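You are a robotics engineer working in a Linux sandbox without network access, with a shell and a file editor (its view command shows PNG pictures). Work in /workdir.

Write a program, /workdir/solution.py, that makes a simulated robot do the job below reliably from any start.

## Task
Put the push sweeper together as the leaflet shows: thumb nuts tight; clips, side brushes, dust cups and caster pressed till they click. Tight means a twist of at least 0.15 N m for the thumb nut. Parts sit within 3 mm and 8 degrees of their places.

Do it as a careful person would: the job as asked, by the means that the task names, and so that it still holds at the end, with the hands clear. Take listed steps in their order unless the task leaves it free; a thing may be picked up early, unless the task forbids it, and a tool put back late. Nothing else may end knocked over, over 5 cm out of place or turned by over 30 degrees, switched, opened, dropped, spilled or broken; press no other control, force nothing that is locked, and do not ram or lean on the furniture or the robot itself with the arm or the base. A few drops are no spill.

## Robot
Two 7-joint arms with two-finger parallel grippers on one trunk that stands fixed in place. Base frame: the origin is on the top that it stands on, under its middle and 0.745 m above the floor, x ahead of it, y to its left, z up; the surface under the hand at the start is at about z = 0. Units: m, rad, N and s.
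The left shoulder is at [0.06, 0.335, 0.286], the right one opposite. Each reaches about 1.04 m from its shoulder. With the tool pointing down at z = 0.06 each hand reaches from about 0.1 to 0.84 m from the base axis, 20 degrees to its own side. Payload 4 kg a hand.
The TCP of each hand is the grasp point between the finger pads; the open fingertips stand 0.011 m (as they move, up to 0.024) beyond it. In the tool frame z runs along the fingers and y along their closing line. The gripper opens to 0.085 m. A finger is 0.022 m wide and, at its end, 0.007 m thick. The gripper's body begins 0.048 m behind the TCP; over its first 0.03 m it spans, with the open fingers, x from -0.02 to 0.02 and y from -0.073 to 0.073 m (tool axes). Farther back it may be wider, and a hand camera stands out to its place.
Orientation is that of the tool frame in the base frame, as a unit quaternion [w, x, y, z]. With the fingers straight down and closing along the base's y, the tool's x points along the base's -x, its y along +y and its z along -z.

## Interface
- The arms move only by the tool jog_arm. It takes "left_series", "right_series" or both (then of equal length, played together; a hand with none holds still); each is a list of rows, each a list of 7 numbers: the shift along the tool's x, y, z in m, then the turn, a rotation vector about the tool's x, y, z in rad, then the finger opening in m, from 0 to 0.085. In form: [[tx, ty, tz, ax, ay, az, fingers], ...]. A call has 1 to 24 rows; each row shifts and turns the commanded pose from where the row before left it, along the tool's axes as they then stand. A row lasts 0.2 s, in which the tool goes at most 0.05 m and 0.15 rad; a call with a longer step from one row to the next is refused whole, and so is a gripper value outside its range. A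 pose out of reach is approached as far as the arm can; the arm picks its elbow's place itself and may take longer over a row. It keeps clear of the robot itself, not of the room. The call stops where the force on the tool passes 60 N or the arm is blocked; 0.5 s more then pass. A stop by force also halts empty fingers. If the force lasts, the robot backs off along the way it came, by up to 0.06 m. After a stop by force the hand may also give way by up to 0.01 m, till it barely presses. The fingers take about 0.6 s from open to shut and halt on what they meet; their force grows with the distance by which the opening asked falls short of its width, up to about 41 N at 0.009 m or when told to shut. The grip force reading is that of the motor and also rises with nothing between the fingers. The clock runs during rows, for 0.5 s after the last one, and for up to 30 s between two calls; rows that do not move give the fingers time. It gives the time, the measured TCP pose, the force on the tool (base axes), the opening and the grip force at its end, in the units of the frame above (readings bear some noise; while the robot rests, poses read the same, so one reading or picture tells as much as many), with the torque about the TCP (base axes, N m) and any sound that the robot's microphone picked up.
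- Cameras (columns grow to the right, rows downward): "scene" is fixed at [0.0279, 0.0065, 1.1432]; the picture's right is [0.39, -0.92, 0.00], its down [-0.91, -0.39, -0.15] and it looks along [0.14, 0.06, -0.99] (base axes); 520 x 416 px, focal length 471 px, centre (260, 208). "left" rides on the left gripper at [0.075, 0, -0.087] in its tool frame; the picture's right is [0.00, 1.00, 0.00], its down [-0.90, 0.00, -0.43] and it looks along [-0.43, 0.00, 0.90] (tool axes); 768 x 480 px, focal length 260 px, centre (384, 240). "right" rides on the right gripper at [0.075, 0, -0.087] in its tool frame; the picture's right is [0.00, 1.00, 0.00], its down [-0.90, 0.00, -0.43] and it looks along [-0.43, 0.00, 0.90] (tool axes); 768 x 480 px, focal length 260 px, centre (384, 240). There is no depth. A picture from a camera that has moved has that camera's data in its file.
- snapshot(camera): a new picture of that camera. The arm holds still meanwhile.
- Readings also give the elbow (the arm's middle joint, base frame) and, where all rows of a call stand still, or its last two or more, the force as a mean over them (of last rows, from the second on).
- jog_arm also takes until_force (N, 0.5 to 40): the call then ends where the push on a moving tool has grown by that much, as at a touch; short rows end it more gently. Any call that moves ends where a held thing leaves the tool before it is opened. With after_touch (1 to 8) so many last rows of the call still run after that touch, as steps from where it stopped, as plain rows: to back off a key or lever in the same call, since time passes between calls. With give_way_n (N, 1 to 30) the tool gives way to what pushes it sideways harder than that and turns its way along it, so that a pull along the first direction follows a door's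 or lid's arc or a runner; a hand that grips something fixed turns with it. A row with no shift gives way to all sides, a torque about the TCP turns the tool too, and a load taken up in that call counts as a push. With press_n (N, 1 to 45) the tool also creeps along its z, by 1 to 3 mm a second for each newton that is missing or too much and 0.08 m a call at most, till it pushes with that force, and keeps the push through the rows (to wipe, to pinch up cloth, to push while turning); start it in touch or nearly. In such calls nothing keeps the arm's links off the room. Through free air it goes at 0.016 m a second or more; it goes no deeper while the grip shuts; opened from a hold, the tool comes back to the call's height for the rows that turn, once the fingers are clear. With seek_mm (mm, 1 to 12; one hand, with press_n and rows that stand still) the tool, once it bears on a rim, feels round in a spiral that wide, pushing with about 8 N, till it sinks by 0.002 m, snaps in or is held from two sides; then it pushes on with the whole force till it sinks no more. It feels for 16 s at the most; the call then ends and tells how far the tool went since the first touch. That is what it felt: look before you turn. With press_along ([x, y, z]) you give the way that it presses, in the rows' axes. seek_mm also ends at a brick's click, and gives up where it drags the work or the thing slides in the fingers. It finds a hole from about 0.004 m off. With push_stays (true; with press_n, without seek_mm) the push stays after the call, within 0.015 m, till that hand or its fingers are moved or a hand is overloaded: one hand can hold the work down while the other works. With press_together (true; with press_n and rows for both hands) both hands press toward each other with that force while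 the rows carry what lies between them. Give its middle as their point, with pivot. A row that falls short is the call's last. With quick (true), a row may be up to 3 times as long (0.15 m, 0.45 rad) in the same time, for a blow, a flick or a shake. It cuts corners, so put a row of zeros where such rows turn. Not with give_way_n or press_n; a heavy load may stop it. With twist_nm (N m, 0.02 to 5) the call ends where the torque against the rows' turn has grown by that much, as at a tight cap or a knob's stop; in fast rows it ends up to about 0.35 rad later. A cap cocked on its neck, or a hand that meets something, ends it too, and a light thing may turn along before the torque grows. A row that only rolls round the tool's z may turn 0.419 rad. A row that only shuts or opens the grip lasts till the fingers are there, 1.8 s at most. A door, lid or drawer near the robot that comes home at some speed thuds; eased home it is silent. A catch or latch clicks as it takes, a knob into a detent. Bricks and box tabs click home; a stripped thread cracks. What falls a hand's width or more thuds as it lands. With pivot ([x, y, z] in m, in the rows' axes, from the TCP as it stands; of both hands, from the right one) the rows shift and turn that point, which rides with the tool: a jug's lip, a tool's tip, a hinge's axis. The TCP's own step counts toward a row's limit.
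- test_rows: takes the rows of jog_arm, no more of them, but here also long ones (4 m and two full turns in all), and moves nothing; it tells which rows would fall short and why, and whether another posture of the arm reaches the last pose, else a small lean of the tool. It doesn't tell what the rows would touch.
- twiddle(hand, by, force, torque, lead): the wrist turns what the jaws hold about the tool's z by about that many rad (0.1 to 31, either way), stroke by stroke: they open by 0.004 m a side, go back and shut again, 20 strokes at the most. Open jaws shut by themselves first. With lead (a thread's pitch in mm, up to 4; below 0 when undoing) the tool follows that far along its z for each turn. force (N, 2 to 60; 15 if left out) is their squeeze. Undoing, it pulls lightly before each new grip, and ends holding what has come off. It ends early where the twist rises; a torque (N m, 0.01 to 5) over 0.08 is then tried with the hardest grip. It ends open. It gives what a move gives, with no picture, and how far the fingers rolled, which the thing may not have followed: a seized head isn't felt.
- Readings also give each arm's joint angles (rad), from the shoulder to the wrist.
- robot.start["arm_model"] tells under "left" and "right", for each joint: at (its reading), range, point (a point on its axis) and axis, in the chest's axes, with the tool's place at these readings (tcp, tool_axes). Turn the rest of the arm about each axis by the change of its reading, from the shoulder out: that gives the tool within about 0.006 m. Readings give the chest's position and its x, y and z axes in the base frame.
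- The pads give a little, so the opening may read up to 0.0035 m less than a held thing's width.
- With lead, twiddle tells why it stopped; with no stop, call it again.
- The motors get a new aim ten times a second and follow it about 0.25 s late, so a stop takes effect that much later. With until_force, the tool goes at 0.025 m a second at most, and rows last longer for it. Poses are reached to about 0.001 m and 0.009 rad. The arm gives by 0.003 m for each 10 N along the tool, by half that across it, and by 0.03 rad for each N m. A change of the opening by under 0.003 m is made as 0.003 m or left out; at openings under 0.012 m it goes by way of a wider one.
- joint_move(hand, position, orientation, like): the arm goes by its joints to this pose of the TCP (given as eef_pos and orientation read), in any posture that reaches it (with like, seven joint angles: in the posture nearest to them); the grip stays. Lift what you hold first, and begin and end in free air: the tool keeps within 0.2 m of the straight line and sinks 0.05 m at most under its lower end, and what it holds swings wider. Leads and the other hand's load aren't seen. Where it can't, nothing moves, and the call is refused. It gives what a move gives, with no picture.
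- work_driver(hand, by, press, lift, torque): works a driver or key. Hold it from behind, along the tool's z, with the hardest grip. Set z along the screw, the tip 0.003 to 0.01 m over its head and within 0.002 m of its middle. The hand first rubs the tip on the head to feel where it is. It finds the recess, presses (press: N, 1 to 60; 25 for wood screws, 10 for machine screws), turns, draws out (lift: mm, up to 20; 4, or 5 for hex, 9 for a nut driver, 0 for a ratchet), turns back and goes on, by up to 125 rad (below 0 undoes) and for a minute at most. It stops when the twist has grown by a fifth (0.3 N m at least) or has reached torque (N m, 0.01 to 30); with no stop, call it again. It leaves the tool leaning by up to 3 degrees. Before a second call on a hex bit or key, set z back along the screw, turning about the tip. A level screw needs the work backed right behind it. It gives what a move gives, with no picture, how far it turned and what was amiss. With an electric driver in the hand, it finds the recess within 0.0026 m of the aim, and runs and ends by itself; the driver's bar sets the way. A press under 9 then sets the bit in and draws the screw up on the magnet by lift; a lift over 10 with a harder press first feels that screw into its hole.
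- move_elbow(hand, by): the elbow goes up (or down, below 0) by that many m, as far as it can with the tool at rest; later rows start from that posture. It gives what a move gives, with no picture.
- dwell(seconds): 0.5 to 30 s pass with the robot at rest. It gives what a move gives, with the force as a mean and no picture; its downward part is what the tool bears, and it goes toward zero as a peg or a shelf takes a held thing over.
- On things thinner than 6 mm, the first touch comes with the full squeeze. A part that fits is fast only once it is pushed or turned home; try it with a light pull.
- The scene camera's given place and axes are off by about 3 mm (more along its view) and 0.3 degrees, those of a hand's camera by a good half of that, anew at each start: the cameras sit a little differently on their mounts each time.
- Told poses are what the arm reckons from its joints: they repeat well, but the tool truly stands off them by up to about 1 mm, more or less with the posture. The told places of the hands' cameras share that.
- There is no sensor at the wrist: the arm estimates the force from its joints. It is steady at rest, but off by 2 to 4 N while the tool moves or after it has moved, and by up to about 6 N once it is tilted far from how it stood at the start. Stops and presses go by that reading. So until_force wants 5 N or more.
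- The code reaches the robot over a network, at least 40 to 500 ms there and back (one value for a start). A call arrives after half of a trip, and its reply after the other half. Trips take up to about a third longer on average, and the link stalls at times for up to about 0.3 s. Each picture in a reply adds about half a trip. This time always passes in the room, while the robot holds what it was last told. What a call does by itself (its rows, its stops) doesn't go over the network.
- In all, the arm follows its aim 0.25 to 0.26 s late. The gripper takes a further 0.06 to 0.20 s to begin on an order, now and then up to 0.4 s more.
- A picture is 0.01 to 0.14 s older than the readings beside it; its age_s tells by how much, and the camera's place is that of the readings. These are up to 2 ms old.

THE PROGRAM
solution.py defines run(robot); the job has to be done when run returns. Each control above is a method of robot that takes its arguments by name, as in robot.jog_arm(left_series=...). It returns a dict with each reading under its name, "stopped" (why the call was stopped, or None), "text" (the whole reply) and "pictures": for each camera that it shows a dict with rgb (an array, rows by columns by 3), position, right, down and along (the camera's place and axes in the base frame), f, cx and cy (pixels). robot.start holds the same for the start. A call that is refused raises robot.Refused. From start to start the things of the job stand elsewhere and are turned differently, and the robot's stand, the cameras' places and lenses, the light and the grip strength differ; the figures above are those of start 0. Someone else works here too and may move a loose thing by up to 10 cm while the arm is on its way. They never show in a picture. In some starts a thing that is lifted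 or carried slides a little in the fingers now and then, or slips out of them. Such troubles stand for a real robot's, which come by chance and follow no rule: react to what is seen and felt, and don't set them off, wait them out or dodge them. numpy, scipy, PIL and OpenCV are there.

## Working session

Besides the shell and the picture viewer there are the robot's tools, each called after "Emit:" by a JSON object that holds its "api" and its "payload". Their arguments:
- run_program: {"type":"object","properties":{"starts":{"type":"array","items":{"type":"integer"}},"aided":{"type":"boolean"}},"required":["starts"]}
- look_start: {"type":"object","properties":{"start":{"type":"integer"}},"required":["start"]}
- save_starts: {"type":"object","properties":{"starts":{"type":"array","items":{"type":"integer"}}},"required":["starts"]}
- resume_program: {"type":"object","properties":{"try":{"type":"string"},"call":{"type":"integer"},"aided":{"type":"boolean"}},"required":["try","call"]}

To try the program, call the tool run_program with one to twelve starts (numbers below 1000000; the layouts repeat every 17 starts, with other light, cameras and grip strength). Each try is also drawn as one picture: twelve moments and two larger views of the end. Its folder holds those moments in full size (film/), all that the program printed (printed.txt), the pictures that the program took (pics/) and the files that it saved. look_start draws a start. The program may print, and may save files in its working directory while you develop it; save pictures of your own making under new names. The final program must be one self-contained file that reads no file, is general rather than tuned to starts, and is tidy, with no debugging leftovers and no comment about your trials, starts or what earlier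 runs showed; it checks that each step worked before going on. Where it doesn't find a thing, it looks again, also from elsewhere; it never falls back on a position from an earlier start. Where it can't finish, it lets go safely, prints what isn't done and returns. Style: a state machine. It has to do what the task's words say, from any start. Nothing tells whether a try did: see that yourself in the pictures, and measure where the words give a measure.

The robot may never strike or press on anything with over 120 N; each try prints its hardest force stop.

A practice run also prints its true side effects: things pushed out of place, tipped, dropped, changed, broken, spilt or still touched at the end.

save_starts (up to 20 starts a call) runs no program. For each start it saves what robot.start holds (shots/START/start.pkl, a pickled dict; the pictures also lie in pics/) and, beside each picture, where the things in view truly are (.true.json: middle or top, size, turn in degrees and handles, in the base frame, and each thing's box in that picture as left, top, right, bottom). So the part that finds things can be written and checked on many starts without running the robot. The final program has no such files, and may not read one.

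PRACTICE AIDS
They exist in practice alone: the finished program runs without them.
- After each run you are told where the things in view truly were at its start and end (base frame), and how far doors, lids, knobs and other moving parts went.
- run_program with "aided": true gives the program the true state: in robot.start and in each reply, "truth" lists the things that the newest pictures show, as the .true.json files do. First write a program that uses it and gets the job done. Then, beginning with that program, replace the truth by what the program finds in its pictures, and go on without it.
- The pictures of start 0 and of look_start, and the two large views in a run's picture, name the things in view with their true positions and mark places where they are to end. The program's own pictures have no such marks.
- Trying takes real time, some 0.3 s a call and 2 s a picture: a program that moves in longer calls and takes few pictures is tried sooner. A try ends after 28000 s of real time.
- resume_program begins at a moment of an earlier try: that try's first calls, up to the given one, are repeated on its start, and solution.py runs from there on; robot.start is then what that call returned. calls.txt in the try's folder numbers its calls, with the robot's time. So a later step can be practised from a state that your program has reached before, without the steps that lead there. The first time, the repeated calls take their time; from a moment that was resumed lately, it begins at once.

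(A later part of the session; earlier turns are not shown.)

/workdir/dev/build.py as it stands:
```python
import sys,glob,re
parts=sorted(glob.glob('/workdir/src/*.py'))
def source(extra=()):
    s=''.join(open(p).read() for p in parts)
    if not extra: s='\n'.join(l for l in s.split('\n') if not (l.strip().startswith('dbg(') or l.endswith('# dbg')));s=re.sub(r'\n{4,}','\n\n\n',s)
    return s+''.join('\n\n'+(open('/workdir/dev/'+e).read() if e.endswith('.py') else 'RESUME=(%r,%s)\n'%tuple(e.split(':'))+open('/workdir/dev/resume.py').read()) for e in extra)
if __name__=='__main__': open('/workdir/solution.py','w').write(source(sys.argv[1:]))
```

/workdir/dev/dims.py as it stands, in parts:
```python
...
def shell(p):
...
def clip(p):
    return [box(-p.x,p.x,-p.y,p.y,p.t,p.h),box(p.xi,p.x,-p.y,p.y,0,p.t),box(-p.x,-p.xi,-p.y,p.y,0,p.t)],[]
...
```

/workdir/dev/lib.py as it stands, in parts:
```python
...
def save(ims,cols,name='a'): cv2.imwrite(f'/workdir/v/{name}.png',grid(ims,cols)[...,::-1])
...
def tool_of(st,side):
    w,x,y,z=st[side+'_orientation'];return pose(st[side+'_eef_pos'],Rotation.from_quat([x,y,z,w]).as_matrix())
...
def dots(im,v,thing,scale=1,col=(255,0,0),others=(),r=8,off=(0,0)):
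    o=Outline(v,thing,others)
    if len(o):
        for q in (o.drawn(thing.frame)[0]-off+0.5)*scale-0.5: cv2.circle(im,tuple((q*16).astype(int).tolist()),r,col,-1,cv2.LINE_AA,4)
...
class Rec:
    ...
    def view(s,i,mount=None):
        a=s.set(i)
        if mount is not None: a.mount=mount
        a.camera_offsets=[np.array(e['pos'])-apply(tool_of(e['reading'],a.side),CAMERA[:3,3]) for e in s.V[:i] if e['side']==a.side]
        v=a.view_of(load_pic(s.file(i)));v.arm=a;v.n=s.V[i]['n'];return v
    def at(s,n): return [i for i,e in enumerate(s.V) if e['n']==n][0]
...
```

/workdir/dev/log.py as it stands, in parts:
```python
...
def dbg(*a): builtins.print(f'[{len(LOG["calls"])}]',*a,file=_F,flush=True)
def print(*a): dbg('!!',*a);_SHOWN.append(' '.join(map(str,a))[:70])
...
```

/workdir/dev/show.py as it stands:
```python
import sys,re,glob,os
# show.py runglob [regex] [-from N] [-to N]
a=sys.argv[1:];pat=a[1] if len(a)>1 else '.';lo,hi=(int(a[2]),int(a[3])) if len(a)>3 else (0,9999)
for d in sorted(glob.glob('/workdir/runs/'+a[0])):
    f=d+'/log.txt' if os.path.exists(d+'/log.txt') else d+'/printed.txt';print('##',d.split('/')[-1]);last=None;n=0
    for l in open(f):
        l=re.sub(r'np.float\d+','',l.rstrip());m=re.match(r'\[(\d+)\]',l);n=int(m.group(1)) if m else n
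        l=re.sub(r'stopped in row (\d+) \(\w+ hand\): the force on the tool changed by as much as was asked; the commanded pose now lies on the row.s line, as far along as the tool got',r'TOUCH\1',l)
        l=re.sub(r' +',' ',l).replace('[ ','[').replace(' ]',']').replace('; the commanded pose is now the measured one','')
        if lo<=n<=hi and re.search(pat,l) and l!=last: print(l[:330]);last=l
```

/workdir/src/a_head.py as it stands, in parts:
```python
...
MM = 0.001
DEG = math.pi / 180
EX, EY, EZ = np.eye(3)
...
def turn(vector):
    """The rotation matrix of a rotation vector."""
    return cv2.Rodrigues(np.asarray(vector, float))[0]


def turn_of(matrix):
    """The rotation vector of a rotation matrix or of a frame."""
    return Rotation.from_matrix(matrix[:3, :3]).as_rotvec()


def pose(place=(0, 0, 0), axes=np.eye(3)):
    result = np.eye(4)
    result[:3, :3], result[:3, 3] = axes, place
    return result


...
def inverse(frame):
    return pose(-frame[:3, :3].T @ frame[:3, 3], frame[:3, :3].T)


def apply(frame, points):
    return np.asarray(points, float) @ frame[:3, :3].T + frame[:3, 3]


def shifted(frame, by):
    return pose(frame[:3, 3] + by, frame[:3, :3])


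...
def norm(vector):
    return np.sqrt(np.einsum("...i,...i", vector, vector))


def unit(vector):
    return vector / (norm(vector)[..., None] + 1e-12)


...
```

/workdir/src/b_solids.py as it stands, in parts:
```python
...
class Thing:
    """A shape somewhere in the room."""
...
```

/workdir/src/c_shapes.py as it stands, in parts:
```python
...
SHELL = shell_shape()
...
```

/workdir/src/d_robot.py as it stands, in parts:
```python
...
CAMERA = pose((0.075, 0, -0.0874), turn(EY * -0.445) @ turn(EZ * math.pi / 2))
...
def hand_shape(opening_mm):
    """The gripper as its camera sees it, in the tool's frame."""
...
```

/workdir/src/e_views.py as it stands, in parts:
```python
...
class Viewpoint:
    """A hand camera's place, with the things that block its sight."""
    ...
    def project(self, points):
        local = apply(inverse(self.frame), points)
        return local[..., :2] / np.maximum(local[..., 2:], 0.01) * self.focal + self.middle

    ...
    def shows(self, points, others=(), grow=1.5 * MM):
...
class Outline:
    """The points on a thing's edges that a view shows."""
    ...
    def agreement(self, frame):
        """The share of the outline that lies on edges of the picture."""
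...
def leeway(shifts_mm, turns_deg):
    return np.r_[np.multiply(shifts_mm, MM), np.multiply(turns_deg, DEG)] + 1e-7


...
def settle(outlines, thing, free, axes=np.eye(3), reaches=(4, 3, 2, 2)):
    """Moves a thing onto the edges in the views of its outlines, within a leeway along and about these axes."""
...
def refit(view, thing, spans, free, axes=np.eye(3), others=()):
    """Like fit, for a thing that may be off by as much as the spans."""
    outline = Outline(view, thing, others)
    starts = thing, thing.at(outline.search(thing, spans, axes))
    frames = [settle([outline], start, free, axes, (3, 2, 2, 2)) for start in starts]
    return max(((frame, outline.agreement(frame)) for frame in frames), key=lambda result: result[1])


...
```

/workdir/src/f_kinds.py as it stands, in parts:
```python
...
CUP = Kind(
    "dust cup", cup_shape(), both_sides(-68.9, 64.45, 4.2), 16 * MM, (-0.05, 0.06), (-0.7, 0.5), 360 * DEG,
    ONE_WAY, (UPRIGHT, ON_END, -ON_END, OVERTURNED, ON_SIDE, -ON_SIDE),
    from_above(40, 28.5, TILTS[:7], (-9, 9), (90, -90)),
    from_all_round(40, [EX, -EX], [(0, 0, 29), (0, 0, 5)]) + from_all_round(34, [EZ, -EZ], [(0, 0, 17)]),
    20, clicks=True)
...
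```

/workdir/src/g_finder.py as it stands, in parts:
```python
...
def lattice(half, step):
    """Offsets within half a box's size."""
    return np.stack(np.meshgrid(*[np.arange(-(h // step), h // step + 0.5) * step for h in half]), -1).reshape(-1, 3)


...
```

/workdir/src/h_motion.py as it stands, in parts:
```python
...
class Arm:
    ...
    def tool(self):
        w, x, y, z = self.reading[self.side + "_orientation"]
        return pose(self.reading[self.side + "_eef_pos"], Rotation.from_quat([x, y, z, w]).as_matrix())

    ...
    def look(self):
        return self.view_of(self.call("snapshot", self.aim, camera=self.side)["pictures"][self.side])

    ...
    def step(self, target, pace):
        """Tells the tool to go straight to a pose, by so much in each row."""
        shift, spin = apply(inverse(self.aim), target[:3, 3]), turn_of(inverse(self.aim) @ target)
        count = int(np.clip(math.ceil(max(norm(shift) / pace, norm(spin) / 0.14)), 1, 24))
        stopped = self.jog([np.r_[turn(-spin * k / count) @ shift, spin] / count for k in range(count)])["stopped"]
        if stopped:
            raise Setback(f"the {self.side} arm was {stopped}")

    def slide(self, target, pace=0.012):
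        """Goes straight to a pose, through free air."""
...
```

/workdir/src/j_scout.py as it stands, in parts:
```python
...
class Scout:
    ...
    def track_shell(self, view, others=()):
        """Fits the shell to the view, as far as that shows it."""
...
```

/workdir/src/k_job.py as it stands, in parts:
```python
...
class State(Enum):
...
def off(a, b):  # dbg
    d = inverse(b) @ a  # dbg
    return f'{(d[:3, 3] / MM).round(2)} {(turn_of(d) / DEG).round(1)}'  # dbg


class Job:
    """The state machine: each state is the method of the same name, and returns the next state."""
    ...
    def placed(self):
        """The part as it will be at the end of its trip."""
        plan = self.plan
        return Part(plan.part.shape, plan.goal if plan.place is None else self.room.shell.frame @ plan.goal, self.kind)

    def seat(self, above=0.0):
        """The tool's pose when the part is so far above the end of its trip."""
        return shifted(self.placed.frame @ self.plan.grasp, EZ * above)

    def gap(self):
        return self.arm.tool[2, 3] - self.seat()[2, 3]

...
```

View /workdir/v/a.png

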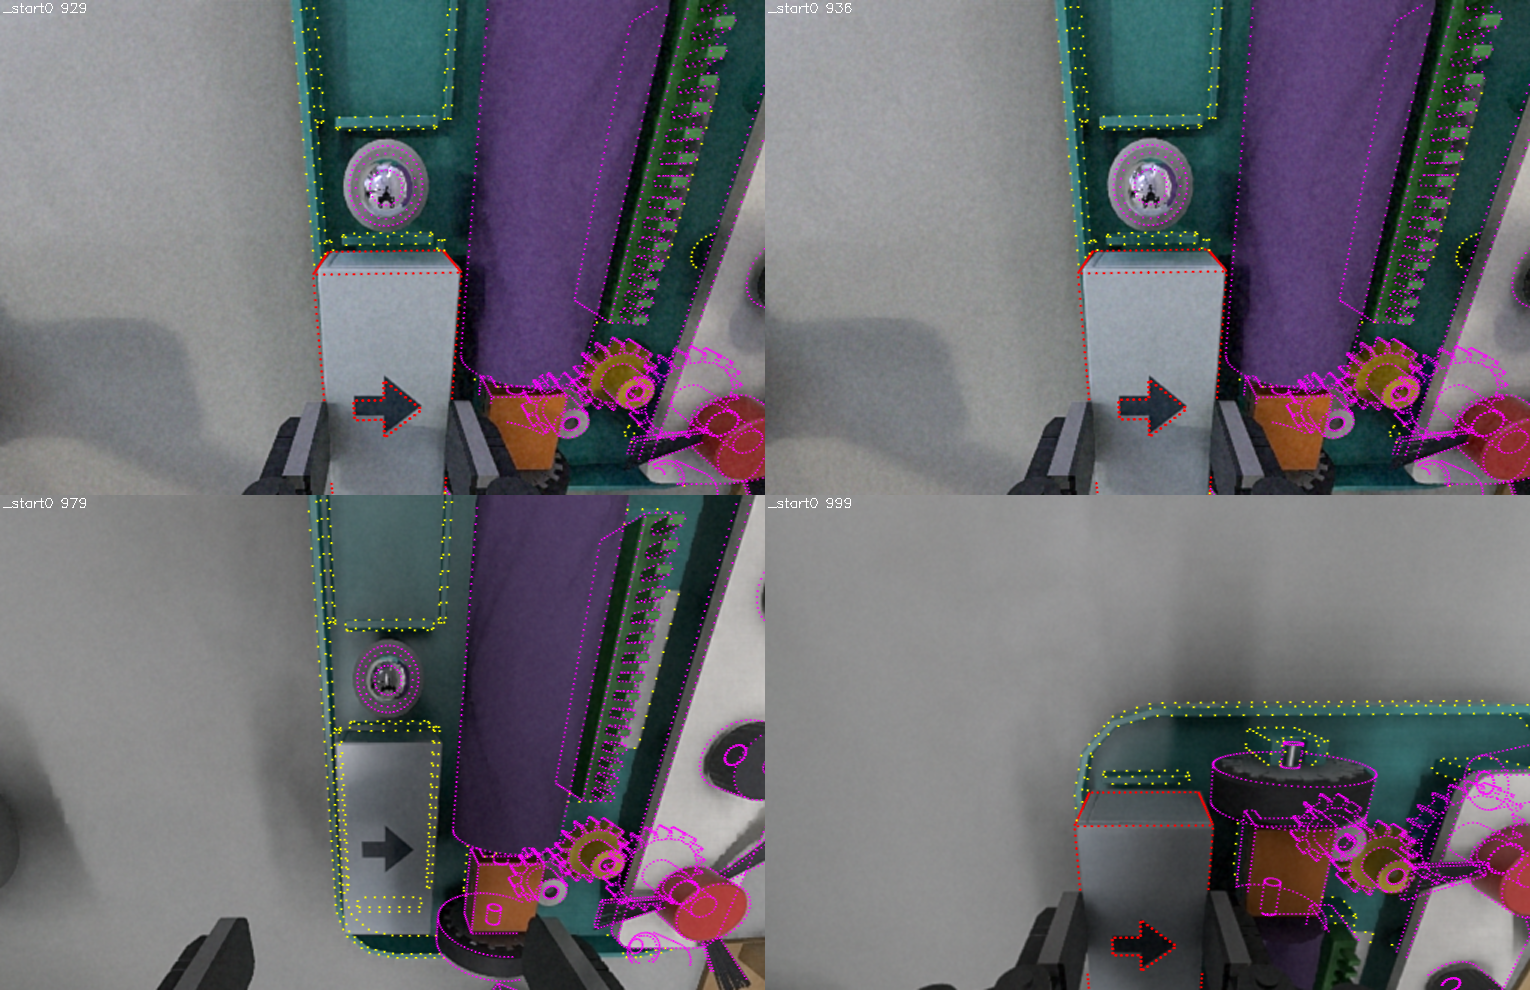

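```bash
cd /workdir/dev; cat > t40.py <<'EOF'
from lib import *
# best close views of a point in the shell frame
P=np.array(eval(sys.argv[1]))*MM;half=float(sys.argv[2])*MM;c=[]
for run in sys.argv[3].split(','):
    r=Rec(run)
    for i,e in enumerate(r.V):
        if e['shell'] is None or i<8 or i+1>=len(r.V) or (e.get('open') and e['open']['dust cup']<2): continue
        for s in (1,-1):
            T=tool_of(e['reading'],e['side'])@CAMERA;vp=Viewpoint(T,[Thing(hand_shape(85),tool_of(e['reading'],e['side']))]);p=apply(e['shell'],P*(1,s,1))
            if vp.shows(p+lattice((half,half,0),half/2)).all() and not e['load']: c.append((norm(p-T[:3,3]),run,i,s,unit(apply(inverse(e['shell']),T[:3,3])-P*(1,s,1))*(1,s,1)))
c.sort(key=lambda x:x[0]);ch=[]
for x in c:
    if all(x[4]@y[4]<0.95 for y in ch) and len(ch)<6: ch.append(x)
ims=[]
for d,run,i,s,u in ch:
    r=Rec(run);v=r.view(i);sh=r.V[i+1]['shell'];q=v.project(apply(sh,P*(1,s,1))).astype(int);h=int(half*260/d*1.1);sc=480/(2*h)
    im=np.pad(np.clip(v.image**0.6*190,0,255).astype(np.uint8),((200,200),(200,200),(0,0)))[q[1]+200-h:q[1]+200+h,q[0]+200-h:q[0]+200+h]
    im=cv2.resize(im,(480,480),interpolation=cv2.INTER_CUBIC)
    if len(sys.argv)>4: dots(im,v,Thing(SHELL,sh),sc,(255,255,0),r.room.fitted,r=10,off=q-h)
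    cv2.putText(im,f'{run} {v.n} {s} {u.round(1)}',(3,12),0,0.45,(255,255,255),1);ims.append(im)
save(ims,3)
EOF
python t40.py '(-69,64,10)' 50 015_start0,015_start5,015_start2,014_start1
```

```text
(no output)
```

View /workdir/v/a.png

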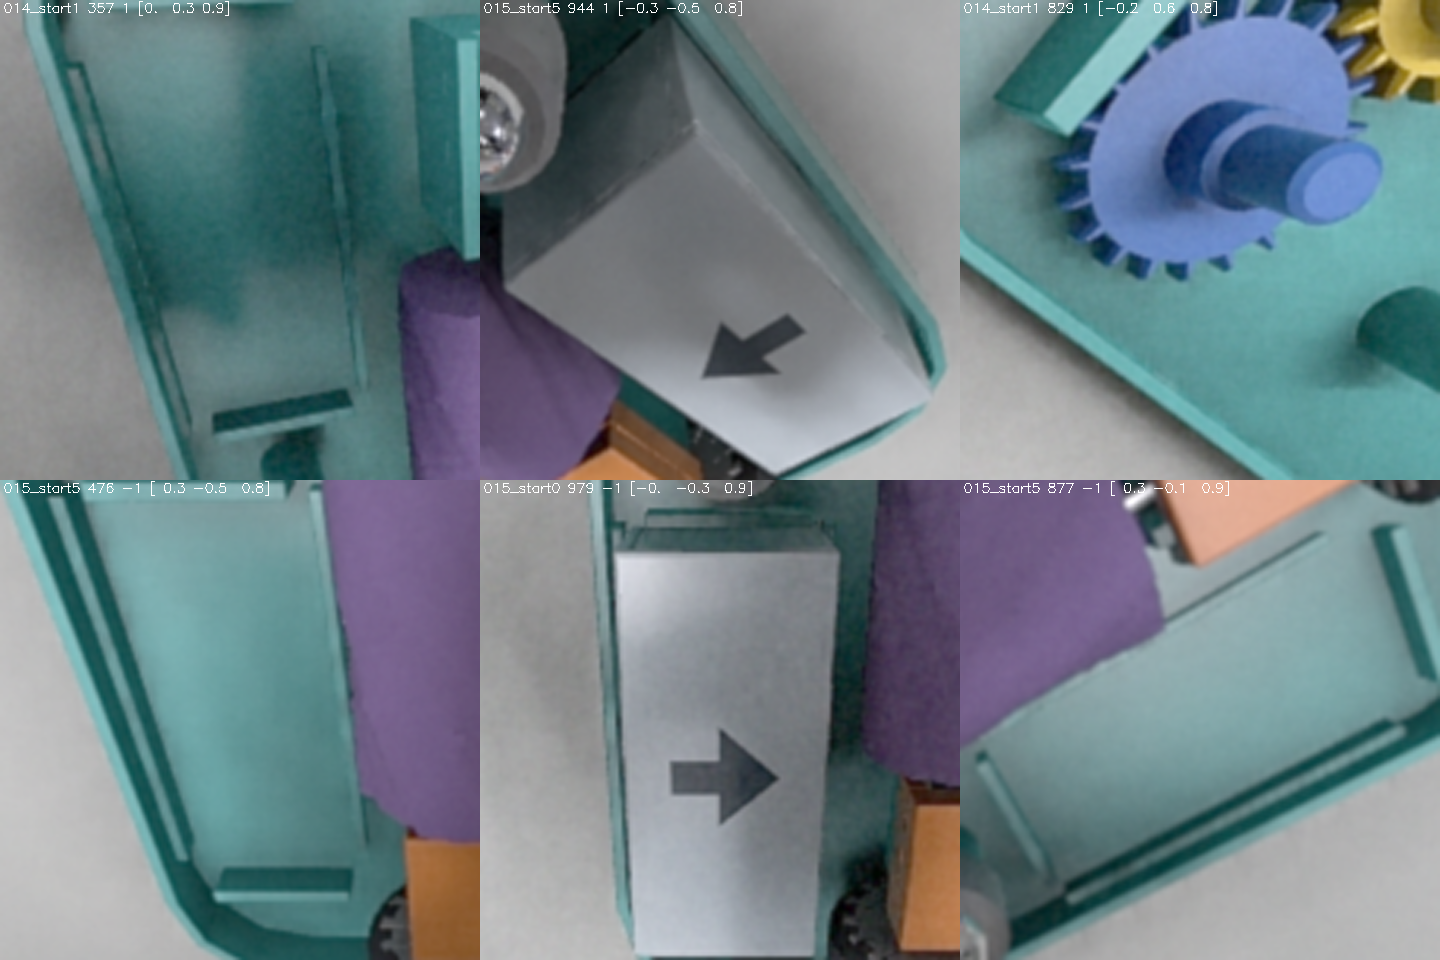

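```bash
cd /workdir/dev; cat > t41.py <<'EOF'
from lib import *
for run,ns in (('015_start0',(913,915,927,929,966,983,985,997,999)),('015_start5',(889,891,904,906,913,947,949,988,990,1002,1004,1079))):
    r=Rec(run)
    for n in ns:
        i=min(range(len(r.V)),key=lambda i:abs(r.V[i]['n']-n));v=r.view(i);a=v.arm;tool=v.told@inverse(CAMERA)
        if a.load: p=a.load.at(tool@a.load.frame)
        else: p=min((p for p in r.room.loose if p.kind is CUP),key=lambda p:norm(p.centre-tool[:3,3]));p=p.at(refit(v,p,leeway((3,3,0),(0,0,3)),leeway((20,20,0.01),(0,0,20)))[0])
        ax=a.level_axes;o=Outline(v,p)
        f=settle([o],p,leeway((5,5,5),(8,8,8)),ax,(4,3,2,2,2,2))
        print(run,v.n,'held' if a.load else 'tbl ',round(o.agreement(p.frame),2),round(o.agreement(f),2),((p.at(f).centre-p.centre)@ax/MM).round(2),(turn_of(f@inverse(p.frame))@ax/DEG).round(1),'cup in tool',(apply(inverse(tool),p.centre)/MM).round(0), 'mount',(a.mount[:3,3]/MM).round(1))
EOF
python t41.py
```

```text
015_start0 913 tbl  0.93 0.95 [ 0.01 -0.38 -0.47] [-1.3  0.5 -0.1] cup in tool [ 10.  -2. 108.] mount [-1.7 -0.7 -0.7]
015_start0 915 tbl  0.89 0.92 [ 0.02 -0.1  -0.43] [-0.3  0.4 -0.1] cup in tool [ 9. -0. 64.] mount [-1.7 -0.7 -0.7]
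015_start0 927 held 0.35 0.87 [ 0.89 -0.1  -2.42] [-0.1 -1.6 -0.7] cup in tool [ 9. -0. 34.] mount [-1.7 -0.7 -0.7]
015_start0 929 held 0.41 0.91 [ 0.91 -0.12 -2.4 ] [-0.1 -1.6 -0.8] cup in tool [ 9.  0. 34.] mount [-1.7 -0.7 -0.7]
015_start0 966 held 0.35 0.88 [ 0.57 -0.36 -1.88] [-0.8 -2.2 -0.7] cup in tool [ 9. -0. 34.] mount [-1.7 -0.7 -0.7]
015_start0 983 tbl  0.84 0.87 [ 0.23  0.09 -0.8 ] [0.3 0.3 0.1] cup in tool [-10.  -1. 108.] mount [ 0.5  0.3 -1.6]
015_start0 985 tbl  0.8 0.81 [ 0.07 -0.35 -0.33] [-1.   0.7 -0.3] cup in tool [-9. -1. 64.] mount [ 0.5  0.3 -1.6]
015_start0 997 held 0.52 0.84 [-0.27  0.32 -1.41] [ 1.6  2.6 -0.2] cup in tool [-9.  0. 33.] mount [ 0.5  0.3 -1.6]
015_start0 999 held 0.55 0.77 [-0.44  0.08 -0.6 ] [ 1.1  1.  -0.3] cup in tool [-9. -0. 33.] mount [ 0.5  0.3 -1.6]
015_start5 889 tbl  0.72 0.82 [ 1.25  0.21 -2.01] [ 0.6 -0.4 -0.4] cup in tool [ 27.  -0. 107.] mount [-1.3 -1.1 -0.7]
015_start5 891 tbl  0.67 0.78 [ 1.58 -0.21 -1.58] [-0.5 -0.6 -0.9] cup in tool [13. -1. 66.] mount [-1.3 -1.1 -0.7]
015_start5 904 held 0.74 0.88 [ 1.17 -0.36 -0.86] [-0.7 -0.5 -0.8] cup in tool [ 2. -0. 38.] mount [-1.3 -1.1 -0.7]
015_start5 906 held 0.73 0.92 [ 1.24 -0.46 -0.91] [-0.8 -0.5 -0.8] cup in tool [ 2.  0. 38.] mount [-1.3 -1.1 -0.7]
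015_start5 913 held 0.47 0.94 [ 1.75 -0.42 -0.64] [-0.7 -1.8 -0.8] cup in tool [ 2. -0. 38.] mount [-1.3 -1.1 -0.7]
015_start5 947 tbl  0.75 0.77 [ 0.09 -0.2  -0.04] [-0.7 -0.8 -0.2] cup in tool [ 42.   2. 102.] mount [-1.3 -1.1 -0.7]
015_start5 949 tbl  0.74 0.75 [-0.33  0.09  0.25] [0.5 0.6 0.1] cup in tool [28. -0. 61.] mount [-1.3 -1.1 -0.7]
015_start5 988 tbl  0.79 0.82 [ 0.43 -0.3  -1.12] [-0.9  0.2 -0.1] cup in tool [-10.  -1. 109.] mount [-1.6  0.2 -1.4]
015_start5 990 tbl  0.8 0.83 [ 0.25 -0.12 -0.6 ] [-0.4  0.4 -0.1] cup in tool [-10.  -0.  64.] mount [-1.6  0.2 -1.4]
015_start5 1002 held 0.54 0.87 [ 0.36 -0.41  0.59] [-0.8  0.3 -0.2] cup in tool [-8.  0. 34.] mount [-1.6  0.2 -1.4]
015_start5 1004 held 0.49 0.83 [ 0.25 -0.19  0.76] [-0.1  0.2 -0.2] cup in tool [-8.  0. 34.] mount [-1.6  0.2 -1.4]
015_start5 1079 tbl  0.74 0.76 [ 0.41 -0.11 -0.91] [-0.3 -0.2 -0. ] cup in tool [ 26.   1. 106.] mount [-1.6  0.2 -1.4]
```

```bash
cd /workdir; cat dev/e5.py | head -30; cat > dev/e6.py <<'EOF'
def _insert(self):
    arm=self.arm;ax=self.room.shell.frame[:3,:3]
    def measure(tag):
        v=arm.look();tool=v.told@inverse(CAMERA);p=arm.load.at(tool@arm.load.frame);o=Outline(v,p)
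        f=settle([o],p,leeway((5,5,5),(8,8,8)),ax,(4,3,2,2,2,2));before=self.room.shell.frame
        self.scout.track_shell(v,[p.at(f)])
        rel=inverse(self.placed.frame)@f
        dbg('  ',tag,round(o.agreement(f),2),'cup in place',(rel[:3,3]/MM).round(1),(turn_of(rel)/DEG).round(1),'believed',off(p.frame,self.placed.frame),'shell',off(self.room.shell.frame,before))
    for x,y in [(0,0),(0,-0.7),(0,0.7),(0,-1.4),(0,-2.1),(0,-2.8),(0,1.4),(0,2.4),(-0.7,0),(-1.4,0),(-0.7,-0.7),(-1.4,-0.7),(-1.4,0.7),(0.7,-0.7),(-2.4,0)]:
        aim=ax@np.array([x,y,0])*MM
        arm.slide(shifted(arm.aim,EZ*(15*MM-self.gap())),4*MM)
        arm.slide(shifted(self.seat(15*MM),aim),4*MM)
        dbg('PROBE',x,y);measure('above')
        f0=arm.force;tr=[]
        for h in np.arange(12,-1,-1.5):
            arm.step(shifted(self.seat(h*MM),aim),2*MM);lag=(arm.tool[2,3]-arm.aim[2,3])/MM
            tr.append(f'{self.gap()/MM:.1f}/{(arm.force-f0)[2]:.0f}')
            if lag>2.2 or self.gap()<2.5*MM: break
        dbg('   ',' '.join(tr),'F',((arm.force-f0)@ax).round(1),'M',(np.array(arm.reading[arm.side+'_moment'])@ax).round(2));measure('down ')
    return State.DONE
Job.insert=_insert
EOF
python dev/build.py log.py 015_start0:911 e6.py
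```

```text
def tighten(self):
    arm=self.arm;y0=yaw_of(self.room.shell.frame)
    for k in range(6):
        self.grip_nut(0.2*MM,8*MM);slack=arm.twist;tw=[]
        for j in range(14):
            arm.roll(0.075,0.075);tw.append(round(arm.twist,2))
        dbg('  steps',round(slack,2),tw,arm.force,off(arm.tool,self.seat()))
        self.free_nut(8*MM);dbg('  free',round(arm.twist,2));self.height_of_nut()
        if abs(yaw_of(self.room.shell.frame)-y0)>4*DEG: break
    for depth in (2,5,8,12,16):
        self.grip_nut(0,depth*MM);slack=arm.twist;tw=[]
        for k in range(12):
            arm.roll(0.02,0.02);tw.append(round(arm.twist,2))
        dbg('  depth',depth,round(slack,2),tw,arm.force,off(arm.tool,self.seat()))
        held=arm.twist;arm.step(shifted(arm.aim,EZ*depth*MM),2*MM);up=arm.twist;arm.set_grip(self.plan.width+2*WIDE_PLAY)
        dbg('  let go',round(held,2),round(up,2),round(arm.twist,2));self.height_of_nut()
    self.is_tight=True
    return State.RELEASE
Job.tighten=tighten
_record=Job.record
def record(self):
    _record(self);return State.DONE
Job.record=record
Job.recover=lambda self: State.DONE
def track(self,view,others=()):
    shell=self.room.shell;about=shell.frame[:3,:3]@np.array([0.0611,-0.027,0])+shell.frame[:3,3];hiding=self.room.fitted+list(others)
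    o=Outline(view,shell,hiding);best=(0,None)
    fr=[nudged(shell.frame,np.r_[0,0,0,0,0,a*DEG],about) for a in np.arange(-64,4,1.0)]
    f=max(fr,key=lambda f:Outline(view,shell.at(f),[t.at(f@inverse(shell.frame)@t.frame) for t in hiding],400).agreement(f))
    self.room.shell=shell.at(f);return _track(self,view,others)
```

Emit:
{"api": "resume_program", "payload": {"try": "015_start0", "call": 911}}

```text
start 0: the program ran to its end; ended at 2025 s after 144 calls; force stops 0; side effects: sw cup0 is still touched; picture: runs/020_start0/film.png
truly, at the start (base frame, m): sweeper shell middle [0.304, 0.04, 0.023], turned -90.0 degrees; small gear middle [0.125, 0.071, 0.01], turned -119.0 degrees; middle gear middle [0.416, 0.458, 0.01], turned -157.0 degrees; large gear middle [0.341, 0.417, 0.019], turned -75.0 degrees; sweeper wheel middle [0.453, -0.277, 0.033], turned -88.0 degrees; small gear middle [0.233, -0.191, 0.01], turned -22.0 degrees; middle gear middle [0.286, -0.309, 0.01], turned 62.0 degrees; large gear middle [0.146, -0.079, 0.019], turned 55.0 degrees; sweeper wheel middle [0.454, -0.33, 0.033], turned -88.0 degrees; brush roller middle [0.45, -0.171, 0.033], turned -88.0 degrees; lint comb middle [0.196, 0.271, 0.019], turned -149.0 degrees; gear cover middle [0.452, 0.047, 0.013], turned -96.0 degrees; axle clip middle [0.156, 0.366, 0.008], turned 148.0 degrees; dust cup middle [0.454, 0.384, 0.017], turned -166.0 degrees; thumb nut middle [0.21, 0.35, 0.008], turned 87.0 degrees; side brush middle [0.22, 0.547, 0.009], turned 124.0 degrees
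truly, at the end (base frame, m): sweeper shell middle [0.31, 0.047, 0.023], turned -92.0 degrees; small gear middle [0.312, -0.043, 0.021], turned 65.0 degrees; middle gear middle [0.342, 0.122, 0.021], turned -96.0 degrees; sweeper wheel middle [0.286, -0.064, 0.031], turned 87.0 degrees; small gear middle [0.32, 0.137, 0.021], turned 169.0 degrees; middle gear middle [0.335, -0.03, 0.021], turned 93.0 degrees; large gear middle [0.367, -0.042, 0.03], turned -37.0 degrees; sweeper wheel middle [0.295, 0.16, 0.031], turned 87.0 degrees; brush roller middle [0.291, 0.048, 0.031], turned -93.0 degrees; lint comb middle [0.325, 0.046, 0.023], turned 88.0 degrees; gear cover middle [0.371, 0.045, 0.035], turned -93.0 degrees; axle clip middle [0.287, -0.036, 0.037], turned -93.0 degrees; dust cup middle [0.236, -0.013, 0.031], turned -93.0 degrees; thumb nut middle [0.37, 0.018, 0.045], turned 169.0 degrees; side brush middle [0.38, 0.139, 0.047], turned -34.0 degrees; axle clip middle [0.295, 0.133, 0.037], turned -93.0 degrees
1 msgs: not done: dust cup (2) cpu 8
```

```bash
cd /workdir; python dev/show.py '020_start0' '.' 911 1200 | cut -c1-200
```

```text
## 020_start0
[911] CHOOSE 1895.7
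[911] PLAN dust cup left 0.71 [-0.069 -0.064 0.004] [0.453 0.383 0.017] w 40.0 lean 0 0
[911] APPROACH 1895.7
[914] notice ['dust cu0.78']
[914] seen 0.78 True [-1.28 1.46 0.] [0. -0. 0.5]
[914] GRASP 1900.8
[916] close 0.76 [-0.14 -0.43 -0.11] [0. 0. 0.2]
[925] width 40.0 missed [-0.37 0.05 -0.38] [0. -0.1 -0.] [0.7 1.5 1.]
[926] ALIGN 1916.9
[928] load 0.84 0.85 [0.5 -0.1 -2.5] 1.9 40.0
[928] seat [-2.25 5.86 -0.03] [-0.1 0. 0.]
[930] load 0.79 0.84 [0.5 -0.1 -2.4] 2.0 40.0
[930] seat [-0.18 -0.02 0.15] [-0. 0.1 -0.]
[930] INSERT 1927.0
[932] PROBE 0 0
[933] above 0.83 cup in place [-0.4 -0.9 11.6] [-1.9 0.5 -1.] believed [-0.02 0.38 14.16] [0.2 0. -0.2] shell [0.03 0.14 -0.07] [-0.1 0.1 -0.1]
[937] 11.9/-0 10.3/-0 10.2/4 10.1/6 F [0.5 2.7 6.1] M [-0.35 0.02 0.04]
[938] down 0.87 cup in place [-0. -1.4 7.5] [-2.3 0.5 -0.8] believed [0.39 -0.2 9.94] [-0.2 0. -0.3] shell [-0.05 -0.37 0.15] [0.1 -0. 0.1]
[940] PROBE 0 -0.7
[941] above 0.83 cup in place [-0.7 -2.7 12.1] [-1.9 0.7 -0.9] believed [-0.16 -1.55 14.52] [0.1 0. -0.2] shell [0.23 0.1 -0.12] [-0.1 0. -0.]
[945] 12.1/2 10.6/2 10.6/4 10.4/8 F [-0.6 1.6 8.3] M [-0.14 -0.03 0.04]
[946] down 0.88 cup in place [0.3 -1.9 7.5] [-2.4 0.5 -0.9] believed [0.72 -0.72 9.91] [-0.2 0. -0.3] shell [-0.28 0.13 0.08] [-0. -0. 0.]
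[948] PROBE 0 0.7
[949] above 0.83 cup in place [-0.6 -0.4 12.2] [-2. 0.5 -1.] believed [-0.18 0.82 14.57] [0.1 0.1 -0.3] shell [0.22 -0.26 -0.12] [-0. -0. 0.1]
[953] 11.9/1 10.8/2 10.3/4 10.2/9 F [0.1 2.1 9.2] M [-0.17 0.16 -0.01]
[954] down 0.89 cup in place [-0.1 -1.6 7.4] [-2.6 0.4 -0.4] believed [0.19 -0.2 9.94] [-0.3 0.1 0.1] shell [-0.1 0.02 0.16] [0. -0.1 -0.]
[956] PROBE 0 -1.4
[957] above 0.83 cup in place [-0.1 -3.5 11.5] [-2.2 0.2 -0.5] believed [0.08 -2.1 14.15] [0. -0. 0.2] shell [0.22 0.3 -0.13] [-0. 0.1 -0.]
[961] 11.7/1 10.1/2 10.0/5 9.9/10 F [-1.7 1.1 9.8] M [-0.35 -0.05 0.04]
[962] down 0.89 cup in place [0.5 -3.2 7.2] [-2.7 0.3 -0.5] believed [0.82 -1.68 9.86] [-0.4 0. 0.2] shell [-0.17 -0.18 0.05] [0.1 -0. 0.]
[964] PROBE 0 -2.1
[965] above 0.84 cup in place [0.1 -3.8 12.4] [-2.3 0.3 -0.5] believed [0.42 -2.32 14.99] [-0. -0. 0.2] shell [0.09 0.06 -0.12] [-0.1 0. 0.]
[969] 12.3/1 10.6/3 10.5/5 10.4/10 F [0.1 2.4 9.5] M [-0.24 -0.11 0.16]
[970] down 0.88 cup in place [-0. -3.7 7.5] [-2.7 0.2 -0.4] believed [0.18 -2.28 10.08] [-0.3 0.1 0.2] shell [0.26 -0.2 0.44] [0. -0.1 -0.]
[972] PROBE 0 -2.8
[973] above 0.83 cup in place [0.3 -4.6 12.3] [-2.3 0.2 -0.6] believed [0.6 -3.12 14.89] [-0. -0. 0.2] shell [-0.33 0.01 -0.26] [0. 0.1 0.]
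[977] 11.8/1 10.7/1 10.4/4 10.2/8 F [-1. 1.5 8.5] M [-0.01 -0.2 0.19]
[978] down 0.87 cup in place [0.4 -4.5 7.3] [-2.6 0.1 -0.4] believed [0.63 -3.12 9.86] [-0.3 -0.1 0.1] shell [0.11 0.07 0.11] [-0. 0. 0.]
[980] PROBE 0 1.4
[981] above 0.84 cup in place [-0. -0.4 12.1] [-2.3 0.2 -0.6] believed [0.22 1.03 14.73] [0. -0. 0.2] shell [0.03 -0.22 -0.29] [-0. -0. 0.]
[985] 11.8/0 10.9/1 10.4/4 10.0/8 F [0.5 3.6 8.] M [-0.2 -0.14 0.02]
[986] down 0.89 cup in place [0.6 -1. 7.4] [-2.8 -0.1 -0.3] believed [0.58 0.5 9.96] [-0.4 0.1 0.2] shell [-0.32 0.23 0.23] [0.1 -0.1 -0.]
[988] PROBE 0 2.4
[989] above 0.85 cup in place [-0.4 0.8 11.6] [-2.2 0.1 -0.5] believed [-0.26 2.2 14.25] [0. 0. 0.1] shell [0.14 0.02 0.06] [-0.1 0.1 0.1]
[991] 13.8/5 13.8/8 F [-0.5 0.4 7.6] M [0.16 -0.15 0.17]
[992] down 0.84 cup in place [-0.3 0.8 11.2] [-1.7 0.2 -0.3] believed [-0.12 2.18 13.81] [0.6 0. 0.3] shell [-0.03 -0.14 -0.33] [0. 0. -0.1]
[996] PROBE -0.7 0
[997] above 0.86 cup in place [-0.7 1.4 13.] [-0.9 0.7 -0.8] believed [-0.09 1.83 14.74] [0.1 -0.2 -0.2] shell [0.12 -0.03 0.23] [-0. 0. 0.1]
[1000] 12.7/2 12.4/6 12.2/8 F [-0.8 1. 8.1] M [0.43 0.03 0.29]
[1001] down 0.84 cup in place [-0.1 1.3 10.9] [-0.5 -0.1 -0.6] believed [0.01 1.59 12.33] [0.6 0.1 -0.2] shell [0.05 -0.06 -0.02] [0.1 -0. -0.]
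[1003] PROBE -1.4 0
[1004] above 0.88 cup in place [-1.3 0.8 13.2] [-0.7 0.4 -0.6] believed [-0.82 1.01 14.94] [-0. -0.1 -0.2] shell [0.01 0.03 -0.22] [-0. -0. -0.]
[1007] 12.9/3 12.7/6 12.6/9 F [0.5 0.5 9.2] M [0.36 0.24 0.18]
[1008] down 0.88 cup in place [-1.4 0.6 10.7] [-0.3 0.8 -0.7] believed [-0.75 0.8 12.31] [0.5 -0. -0.2] shell [-0.07 0.12 0.26] [0. 0. -0.]
[1010] PROBE -0.7 -0.7
[1011] above 0.88 cup in place [-1.3 0.6 12.9] [-0.7 0.5 -0.7] believed [-0.75 0.86 14.6] [0. -0.1 -0.2] shell [0.03 -0.13 -0.08] [-0.1 0. 0.]
[1017] 11.6/1 10.7/2 8.4/2 7.6/3 7.5/5 7.1/9 F [-2.3 0.7 9.1] M [0.36 -0.35 0.19]
[1018] down 0.85 cup in place [0.5 -0.4 5.8] [-1.2 -1.4 -0.5] believed [-0. 0.26 7.23] [0.5 -0.3 -0.2] shell [-0.05 -0.02 -0.13] [0.1 -0. -0.]
[1020] PROBE -1.4 -0.7
[1021] above 0.87 cup in place [-1.4 -0.4 13.1] [-0.6 0.5 -0.6] believed [-0.9 -0.28 14.73] [0. -0.1 -0.1] shell [-0.05 -0.01 0.27] [-0.1 -0. -0.]
[1030] 11.9/2 10.8/3 9.2/3 7.5/4 5.8/4 4.8/4 3.7/4 3.3/8 3.0/11 F [-1.4 0.5 11.] M [0.19 -0.14 0.08]
[1031] down 0.88 cup in place [0.2 -0.9 0.8] [-0.5 -0.5 -0.5] believed [-0.04 -0.12 3.21] [0.3 -0. -0.] shell [-0.66 -0.02 -0.04] [0.1 -0. -0.1]
[1033] PROBE -1.4 0.7
[1034] above 0.89 cup in place [-1.2 1.5 13.4] [-0.6 0.5 -0.3] believed [-0.72 1.54 14.95] [0. -0.1 0.1] shell [-0.3 0.18 -0.28] [-0.1 0. -0.1]
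[1037] 13.0/3 12.7/6 12.5/9 F [-0.6 1.4 8.8] M [0.18 -0.1 0.06]
[1038] down 0.85 cup in place [-0.6 1.9 11.1] [-0.4 -0.9 -0.] believed [-0.91 2. 12.15] [0.6 0. 0.1] shell [0.27 0.03 0.26] [0. -0. -0.1]
[1040] PROBE 0.7 -0.7
[1041] above 0.87 cup in place [0.6 0.4 12.7] [-0.5 0.8 -0.4] believed [1.3 0.58 14.43] [0.1 -0.2 0.1] shell [-0.32 0.22 -0.2] [-0.1 0.1 0.]
[1047] 12.3/0 10.9/0 9.3/0 7.6/1 7.4/3 6.9/7 F [-0.2 0.2 7.2] M [0.31 -0.22 0.21]
[1048] down 0.86 cup in place [1.2 -0.3 5.4] [-1.1 -0.2 -0.5] believed [1.3 0.53 7.08] [0.5 -0.3 0.2] shell [0.19 -0.08 0.24] [0.1 -0.1 -0.]
[1050] PROBE -2.4 0
[1051] above 0.82 cup in place [-2. 0.6 13.] [-0.2 0. -0.3] believed [-1.85 0.84 15.17] [-0. -0.1 0.2] shell [-0.09 0.16 -0.29] [-0. -0. -0.1]
[1054] 12.5/4 12.4/6 12.2/9 F [-0.6 1. 9.] M [0.37 0.33 0.06]
[1055] down 0.81 cup in place [-1.9 1.4 10.9] [-0.4 -1. -0.4] believed [-2.33 1.54 12.19] [0.5 -0.1 -0.] shell [0.18 0.07 0.05] [-0. 0. 0.1]
[1055] !! not done: dust cup (2)
```

```bash
cd /workdir/dev; cat > t42.py <<'EOF'
from lib import *
def T(r,s): return tool_of(r,s)
rows=[]
for run in ('020_start0','015_start5','015_start2'):
    log=pickle.load(open(f'/workdir/runs/{run}/log.pkl','rb'));rd=dict(log['start'])
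    for n,(c,a,r) in enumerate(log['calls']):
        prev=dict(rd);rd.update(r)
        if c!='jog_arm' or 'press_n' in a or r.get('stopped'): continue
        s='left' if 'left_series' in a else 'right';A=T(prev,s);E=A
        for row in a[s+'_series']: E=E@pose(row[:3],turn(np.array(row[3:6])))
        cmd=(E[:3,3]-A[:3,3])/MM;err=(T(rd,s)[:3,3]-E[:3,3])/MM
        f0,f1=np.array(prev[s+'_wrist_force']),np.array(rd[s+'_wrist_force'])
        rows.append((run,n,cmd,err,f0,f1,len(a[s+'_series'])))
        if run=='020_start0' and 978<=n<=1012: print(n+1,len(a[s+'_series']),cmd.round(2),err.round(2),f1)
for lo,hi in ((0,0.01),(0.01,1.5),(1.5,4),(4,10),(10,40),(40,200)):
    R=[x for x in rows if lo<=norm(x[2])<hi and abs(x[4][2])<3 and abs(x[5][2])<3];E=np.array([x[3] for x in R]);print(lo,hi,len(R),E.mean(0),E.std(0),np.percentile(norm(E[:,:2]),(50,90,99)))
EOF
python t42.py
```

```text
979 2 [-0.    0.03  4.95] [ 0.1  -0.43 -2.95] [-0.2  1.  -1.1]
980 2 [0.35 4.25 2.7 ] [-0.75  0.05 -0.2 ] [-0.9 -0.7 -0.1]
982 2 [ 0.01 -0.19 -3.27] [-0.01 -0.31  0.27] [-0.2  0.9  0.4]
983 1 [-0.   0.  -1.5] [0.  0.3 0.6] [-0.2  0.6  0.7]
984 1 [-0.   0.  -1.5] [ 0.2 -0.2  1. ] [0.1 1.5 3.6]
985 1 [ 0.  -0.  -1.5] [-0.   0.   1.1] [-0.2  2.9  7.9]
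987 2 [-0.01  0.03  5.  ] [ 0.01 -0.33 -2.9 ] [ 0.5  1.9 -0.6]
988 1 [-0.41  1.24  2.52] [ 0.01  0.36 -0.22] [-0.4  1.8 -0.4]
990 2 [ 0.29 -0.01 -2.76] [-0.19 -0.29  2.36] [-1.1  1.7  4.4]
991 1 [-0.    0.01 -1.5 ] [-0.2  -0.21  1.5 ] [-0.9  2.2  7.2]
993 1 [ 0.   -0.01  0.9 ] [ 0.1   0.01 -0.9 ] [-1.1  2.3  7.1]
994 1 [ 0.13  1.03 -2.36] [-0.53 -0.93  1.56] [-1.8  0.4  9.6]
995 2 [-0.94 -2.41  3.26] [ 0.54  0.51 -4.16] [1.2 1.3 0.5]
996 1 [-0.02  0.42  2.6 ] [0.62 1.78 0.3 ] [ 0.3  1.1 -0.6]
998 2 [ 0.23 -0.11 -2.72] [-0.13 -0.39  0.42] [0.1 2.  1.9]
999 1 [ 0.   0.  -1.5] [ 0.1 -0.2  1.2] [-0.1  2.   5. ]
1000 1 [ 0.    0.01 -1.5 ] [-0.   -0.21  1.3 ] [-0.5  2.1  7.5]
1002 1 [-0.   -0.03  2.63] [ 0.    0.23 -2.33] [-0.1  1.1  3.9]
1003 1 [-0.7  -0.09  3.22] [-0.4  -0.31 -1.02] [ 0.8  0.4 -1.6]
1005 2 [-0.01  0.06 -3.21] [ 0.51 -0.06  1.01] [ 1.3 -0.3  1.2]
1006 1 [-0.   0.  -1.5] [ 0.  -0.2  1.3] [0.9 0.2 4.3]
1007 1 [ 0.    0.01 -1.5 ] [-0.   -0.21  1.4 ] [1.3 0.9 7.6]
1009 1 [-0.   -0.02  2.67] [-0.1   0.42 -2.37] [1.8 0.3 2.5]
1010 1 [ 0.58 -0.62  3.58] [-0.98  0.62 -1.68] [ 0.8  0.6 -1.4]
1012 2 [ 0.04 -0.08 -2.99] [ 0.46 -0.52  0.09] [0.3 1.9 0. ]
1013 1 [ 0.  -0.  -1.5] [-0.2  0.   0.6] [0.3 2.4 0.4]
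0 0.01 191 [-0.032 -0.007 -0.041] [0.185 0.19  0.231] [0.1   0.361 1.026]
0.01 1.5 37 [ 0.003 -0.087  0.003] [0.333 0.418 0.507] [0.375 0.826 1.357]
1.5 4 883 [0.021 0.003 0.015] [0.31  0.298 0.411] [0.303 0.685 1.158]
4 10 22 [ 0.014 -0.067  0.105] [0.363 0.444 0.413] [0.433 0.888 1.091]
10 40 97 [-0.337 -0.187 -1.461] [2.244 2.055 3.813] [0.559 1.027 6.261]
40 200 197 [-0.013 -0.011 -0.237] [0.481 0.427 1.692] [0.522 0.975 1.396]
```

```bash
cd /workdir/dev; cat > t43.py <<'EOF'
from lib import *
def T(r,s): return tool_of(r,s)
seqs=[]
for run in ('015_start5','015_start2','015_start0'):
    log=pickle.load(open(f'/workdir/runs/{run}/log.pkl','rb'));rd=dict(log['start']);aim={};cur=[]
    for n,(c,a,r) in enumerate(log['calls']):
        rd.update(r)
        if c=='joint_move':
            w,x,y,z=a['orientation'];aim[a['hand']]=pose(a['position'],Rotation.from_quat([x,y,z,w]).as_matrix());cur=[];seqs.append(cur);cur.append(('J',(T(rd,a['hand'])[:3,3]-aim[a['hand']][:3,3])/MM));continue
        if c!='jog_arm': continue
        s='left' if 'left_series' in a else 'right'
        if 'press_n' in a or r.get('stopped') or s not in aim: aim.pop(s,0);continue
        E=A=aim[s]
        for row in a[s+'_series']: E=E@pose(row[:3],turn(np.array(row[3:6])))
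        aim[s]=E;cur.append((round((E[2,3]-A[2,3])/MM),(T(rd,s)[:3,3]-E[:3,3])/MM))
S=[q for q in seqs if len(q)>=9 and all(x[0]==-4 for x in q[3:8]) or len(q)>=9 and all(x[0]==-4 for x in q[2:8])]
for q in S[:9]: print(' '.join(f'{k}({e[0]:.1f},{e[1]:.1f},{e[2]:.1f})' for k,e in q[:10]))
E=np.array([[e for k,e in q[3:8]] for q in S])[...,:2];print(len(S),'rms',E.std((0,2)),'after removing step0',(E-E[:,:1]).std((0,2)),'removing mean of 2',(E-E[:,:2].mean(1,keepdims=True)).std((0,2)))
EOF
python t43.py
```

```text
J(0.3,0.4,-0.6) -44(0.3,-0.3,0.2) -4(0.3,-0.5,-0.1) -4(-0.2,-0.3,0.0) -4(0.2,-0.4,-0.1) -4(0.2,-0.3,-0.1) -4(0.1,-0.3,-0.4) -4(-0.3,-0.6,-0.2) -4(-0.1,-0.3,-0.4) -4(-0.2,-0.6,-0.7)
J(-0.1,0.1,-0.3) -44(-0.0,0.0,-0.6) -4(-0.3,0.2,-1.0) -4(-0.3,0.4,-0.5) -4(-0.5,0.2,-0.5) -4(-0.2,0.0,-0.5) -4(-0.6,0.2,-0.3) -4(-0.6,-0.2,-0.3) -4(0.2,0.3,0.1) -4(-0.8,-0.3,-0.2)
J(0.6,-0.2,0.2) -44(-0.0,-0.5,0.0) -4(-0.0,-0.1,-0.1) -4(0.2,-0.3,-0.1) -4(-0.0,-0.1,-0.2) -4(0.2,0.0,0.2) -4(0.1,-0.1,-0.2) -4(0.3,-0.2,-0.4) -4(0.4,-0.2,-0.4) -4(0.4,-0.3,-0.6)
J(-0.5,0.4,-0.4) -44(-0.1,-0.1,-0.2) -4(0.0,-0.1,-0.1) -4(0.8,-0.0,-0.2) -4(-0.1,-0.2,0.1) -4(0.4,0.3,0.1) -4(0.1,0.4,0.6) -4(0.3,0.2,0.3) -4(-0.7,-0.1,0.2) -4(-0.3,0.1,0.6)
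J(0.0,0.1,0.1) -44(-0.3,-0.1,-0.2) -4(-0.0,-0.1,-0.2) -4(0.2,-0.0,-0.0) -4(-0.1,0.1,-0.1) -4(0.1,-0.3,0.6) -4(-0.1,-0.2,0.2) -4(-0.1,-0.3,0.3) -4(-0.0,-0.1,0.6) -4(-0.4,-0.0,0.2)
J(-0.2,-0.3,-0.0) -44(0.1,0.3,-0.0) -4(-0.3,0.1,0.0) -4(0.0,-0.1,-0.1) -4(0.0,0.1,0.9) -4(0.2,0.1,0.3) -4(-0.1,-0.2,0.1) -4(0.4,-0.1,0.1) -4(-0.4,0.3,0.5) -4(0.1,0.0,0.5)
J(-0.2,0.6,-0.1) -44(-0.7,0.1,-0.2) -4(0.0,-0.2,0.3) -4(-0.1,-0.0,-0.1) -4(-0.3,-0.0,-0.0) -4(0.1,0.3,0.5) -4(-1.0,-0.1,0.2) -4(-0.6,-0.3,0.3) -4(-0.3,-0.1,0.5) -4(-1.0,-0.4,0.6)
J(-0.0,0.3,-0.6) -44(-0.2,-0.0,-0.6) -4(0.1,-0.2,-0.2) -4(0.4,-0.3,0.2) -4(0.6,-0.2,0.4) -4(0.1,-0.2,-0.8) -4(0.1,-0.2,-0.4) -4(0.4,-0.1,-0.5) -4(0.4,-0.2,-0.5) -4(0.4,0.0,-0.3)
J(-0.5,0.2,0.2) -44(-0.6,-0.2,-0.2) -4(-0.3,0.6,0.1) -4(-0.0,0.4,-0.1) -4(0.2,0.4,-0.2) -4(-0.4,0.2,-0.8) -4(0.1,0.3,-0.5) -4(-0.1,0.4,-0.1) -4(-0.3,0.5,-0.4) -4(-0.3,0.3,-0.9)
74 rms [0.305 0.275 0.288 0.322 0.318] after removing step0 [0.    0.292 0.303 0.303 0.326] removing mean of 2 [0.146 0.146 0.246 0.26  0.263]
```

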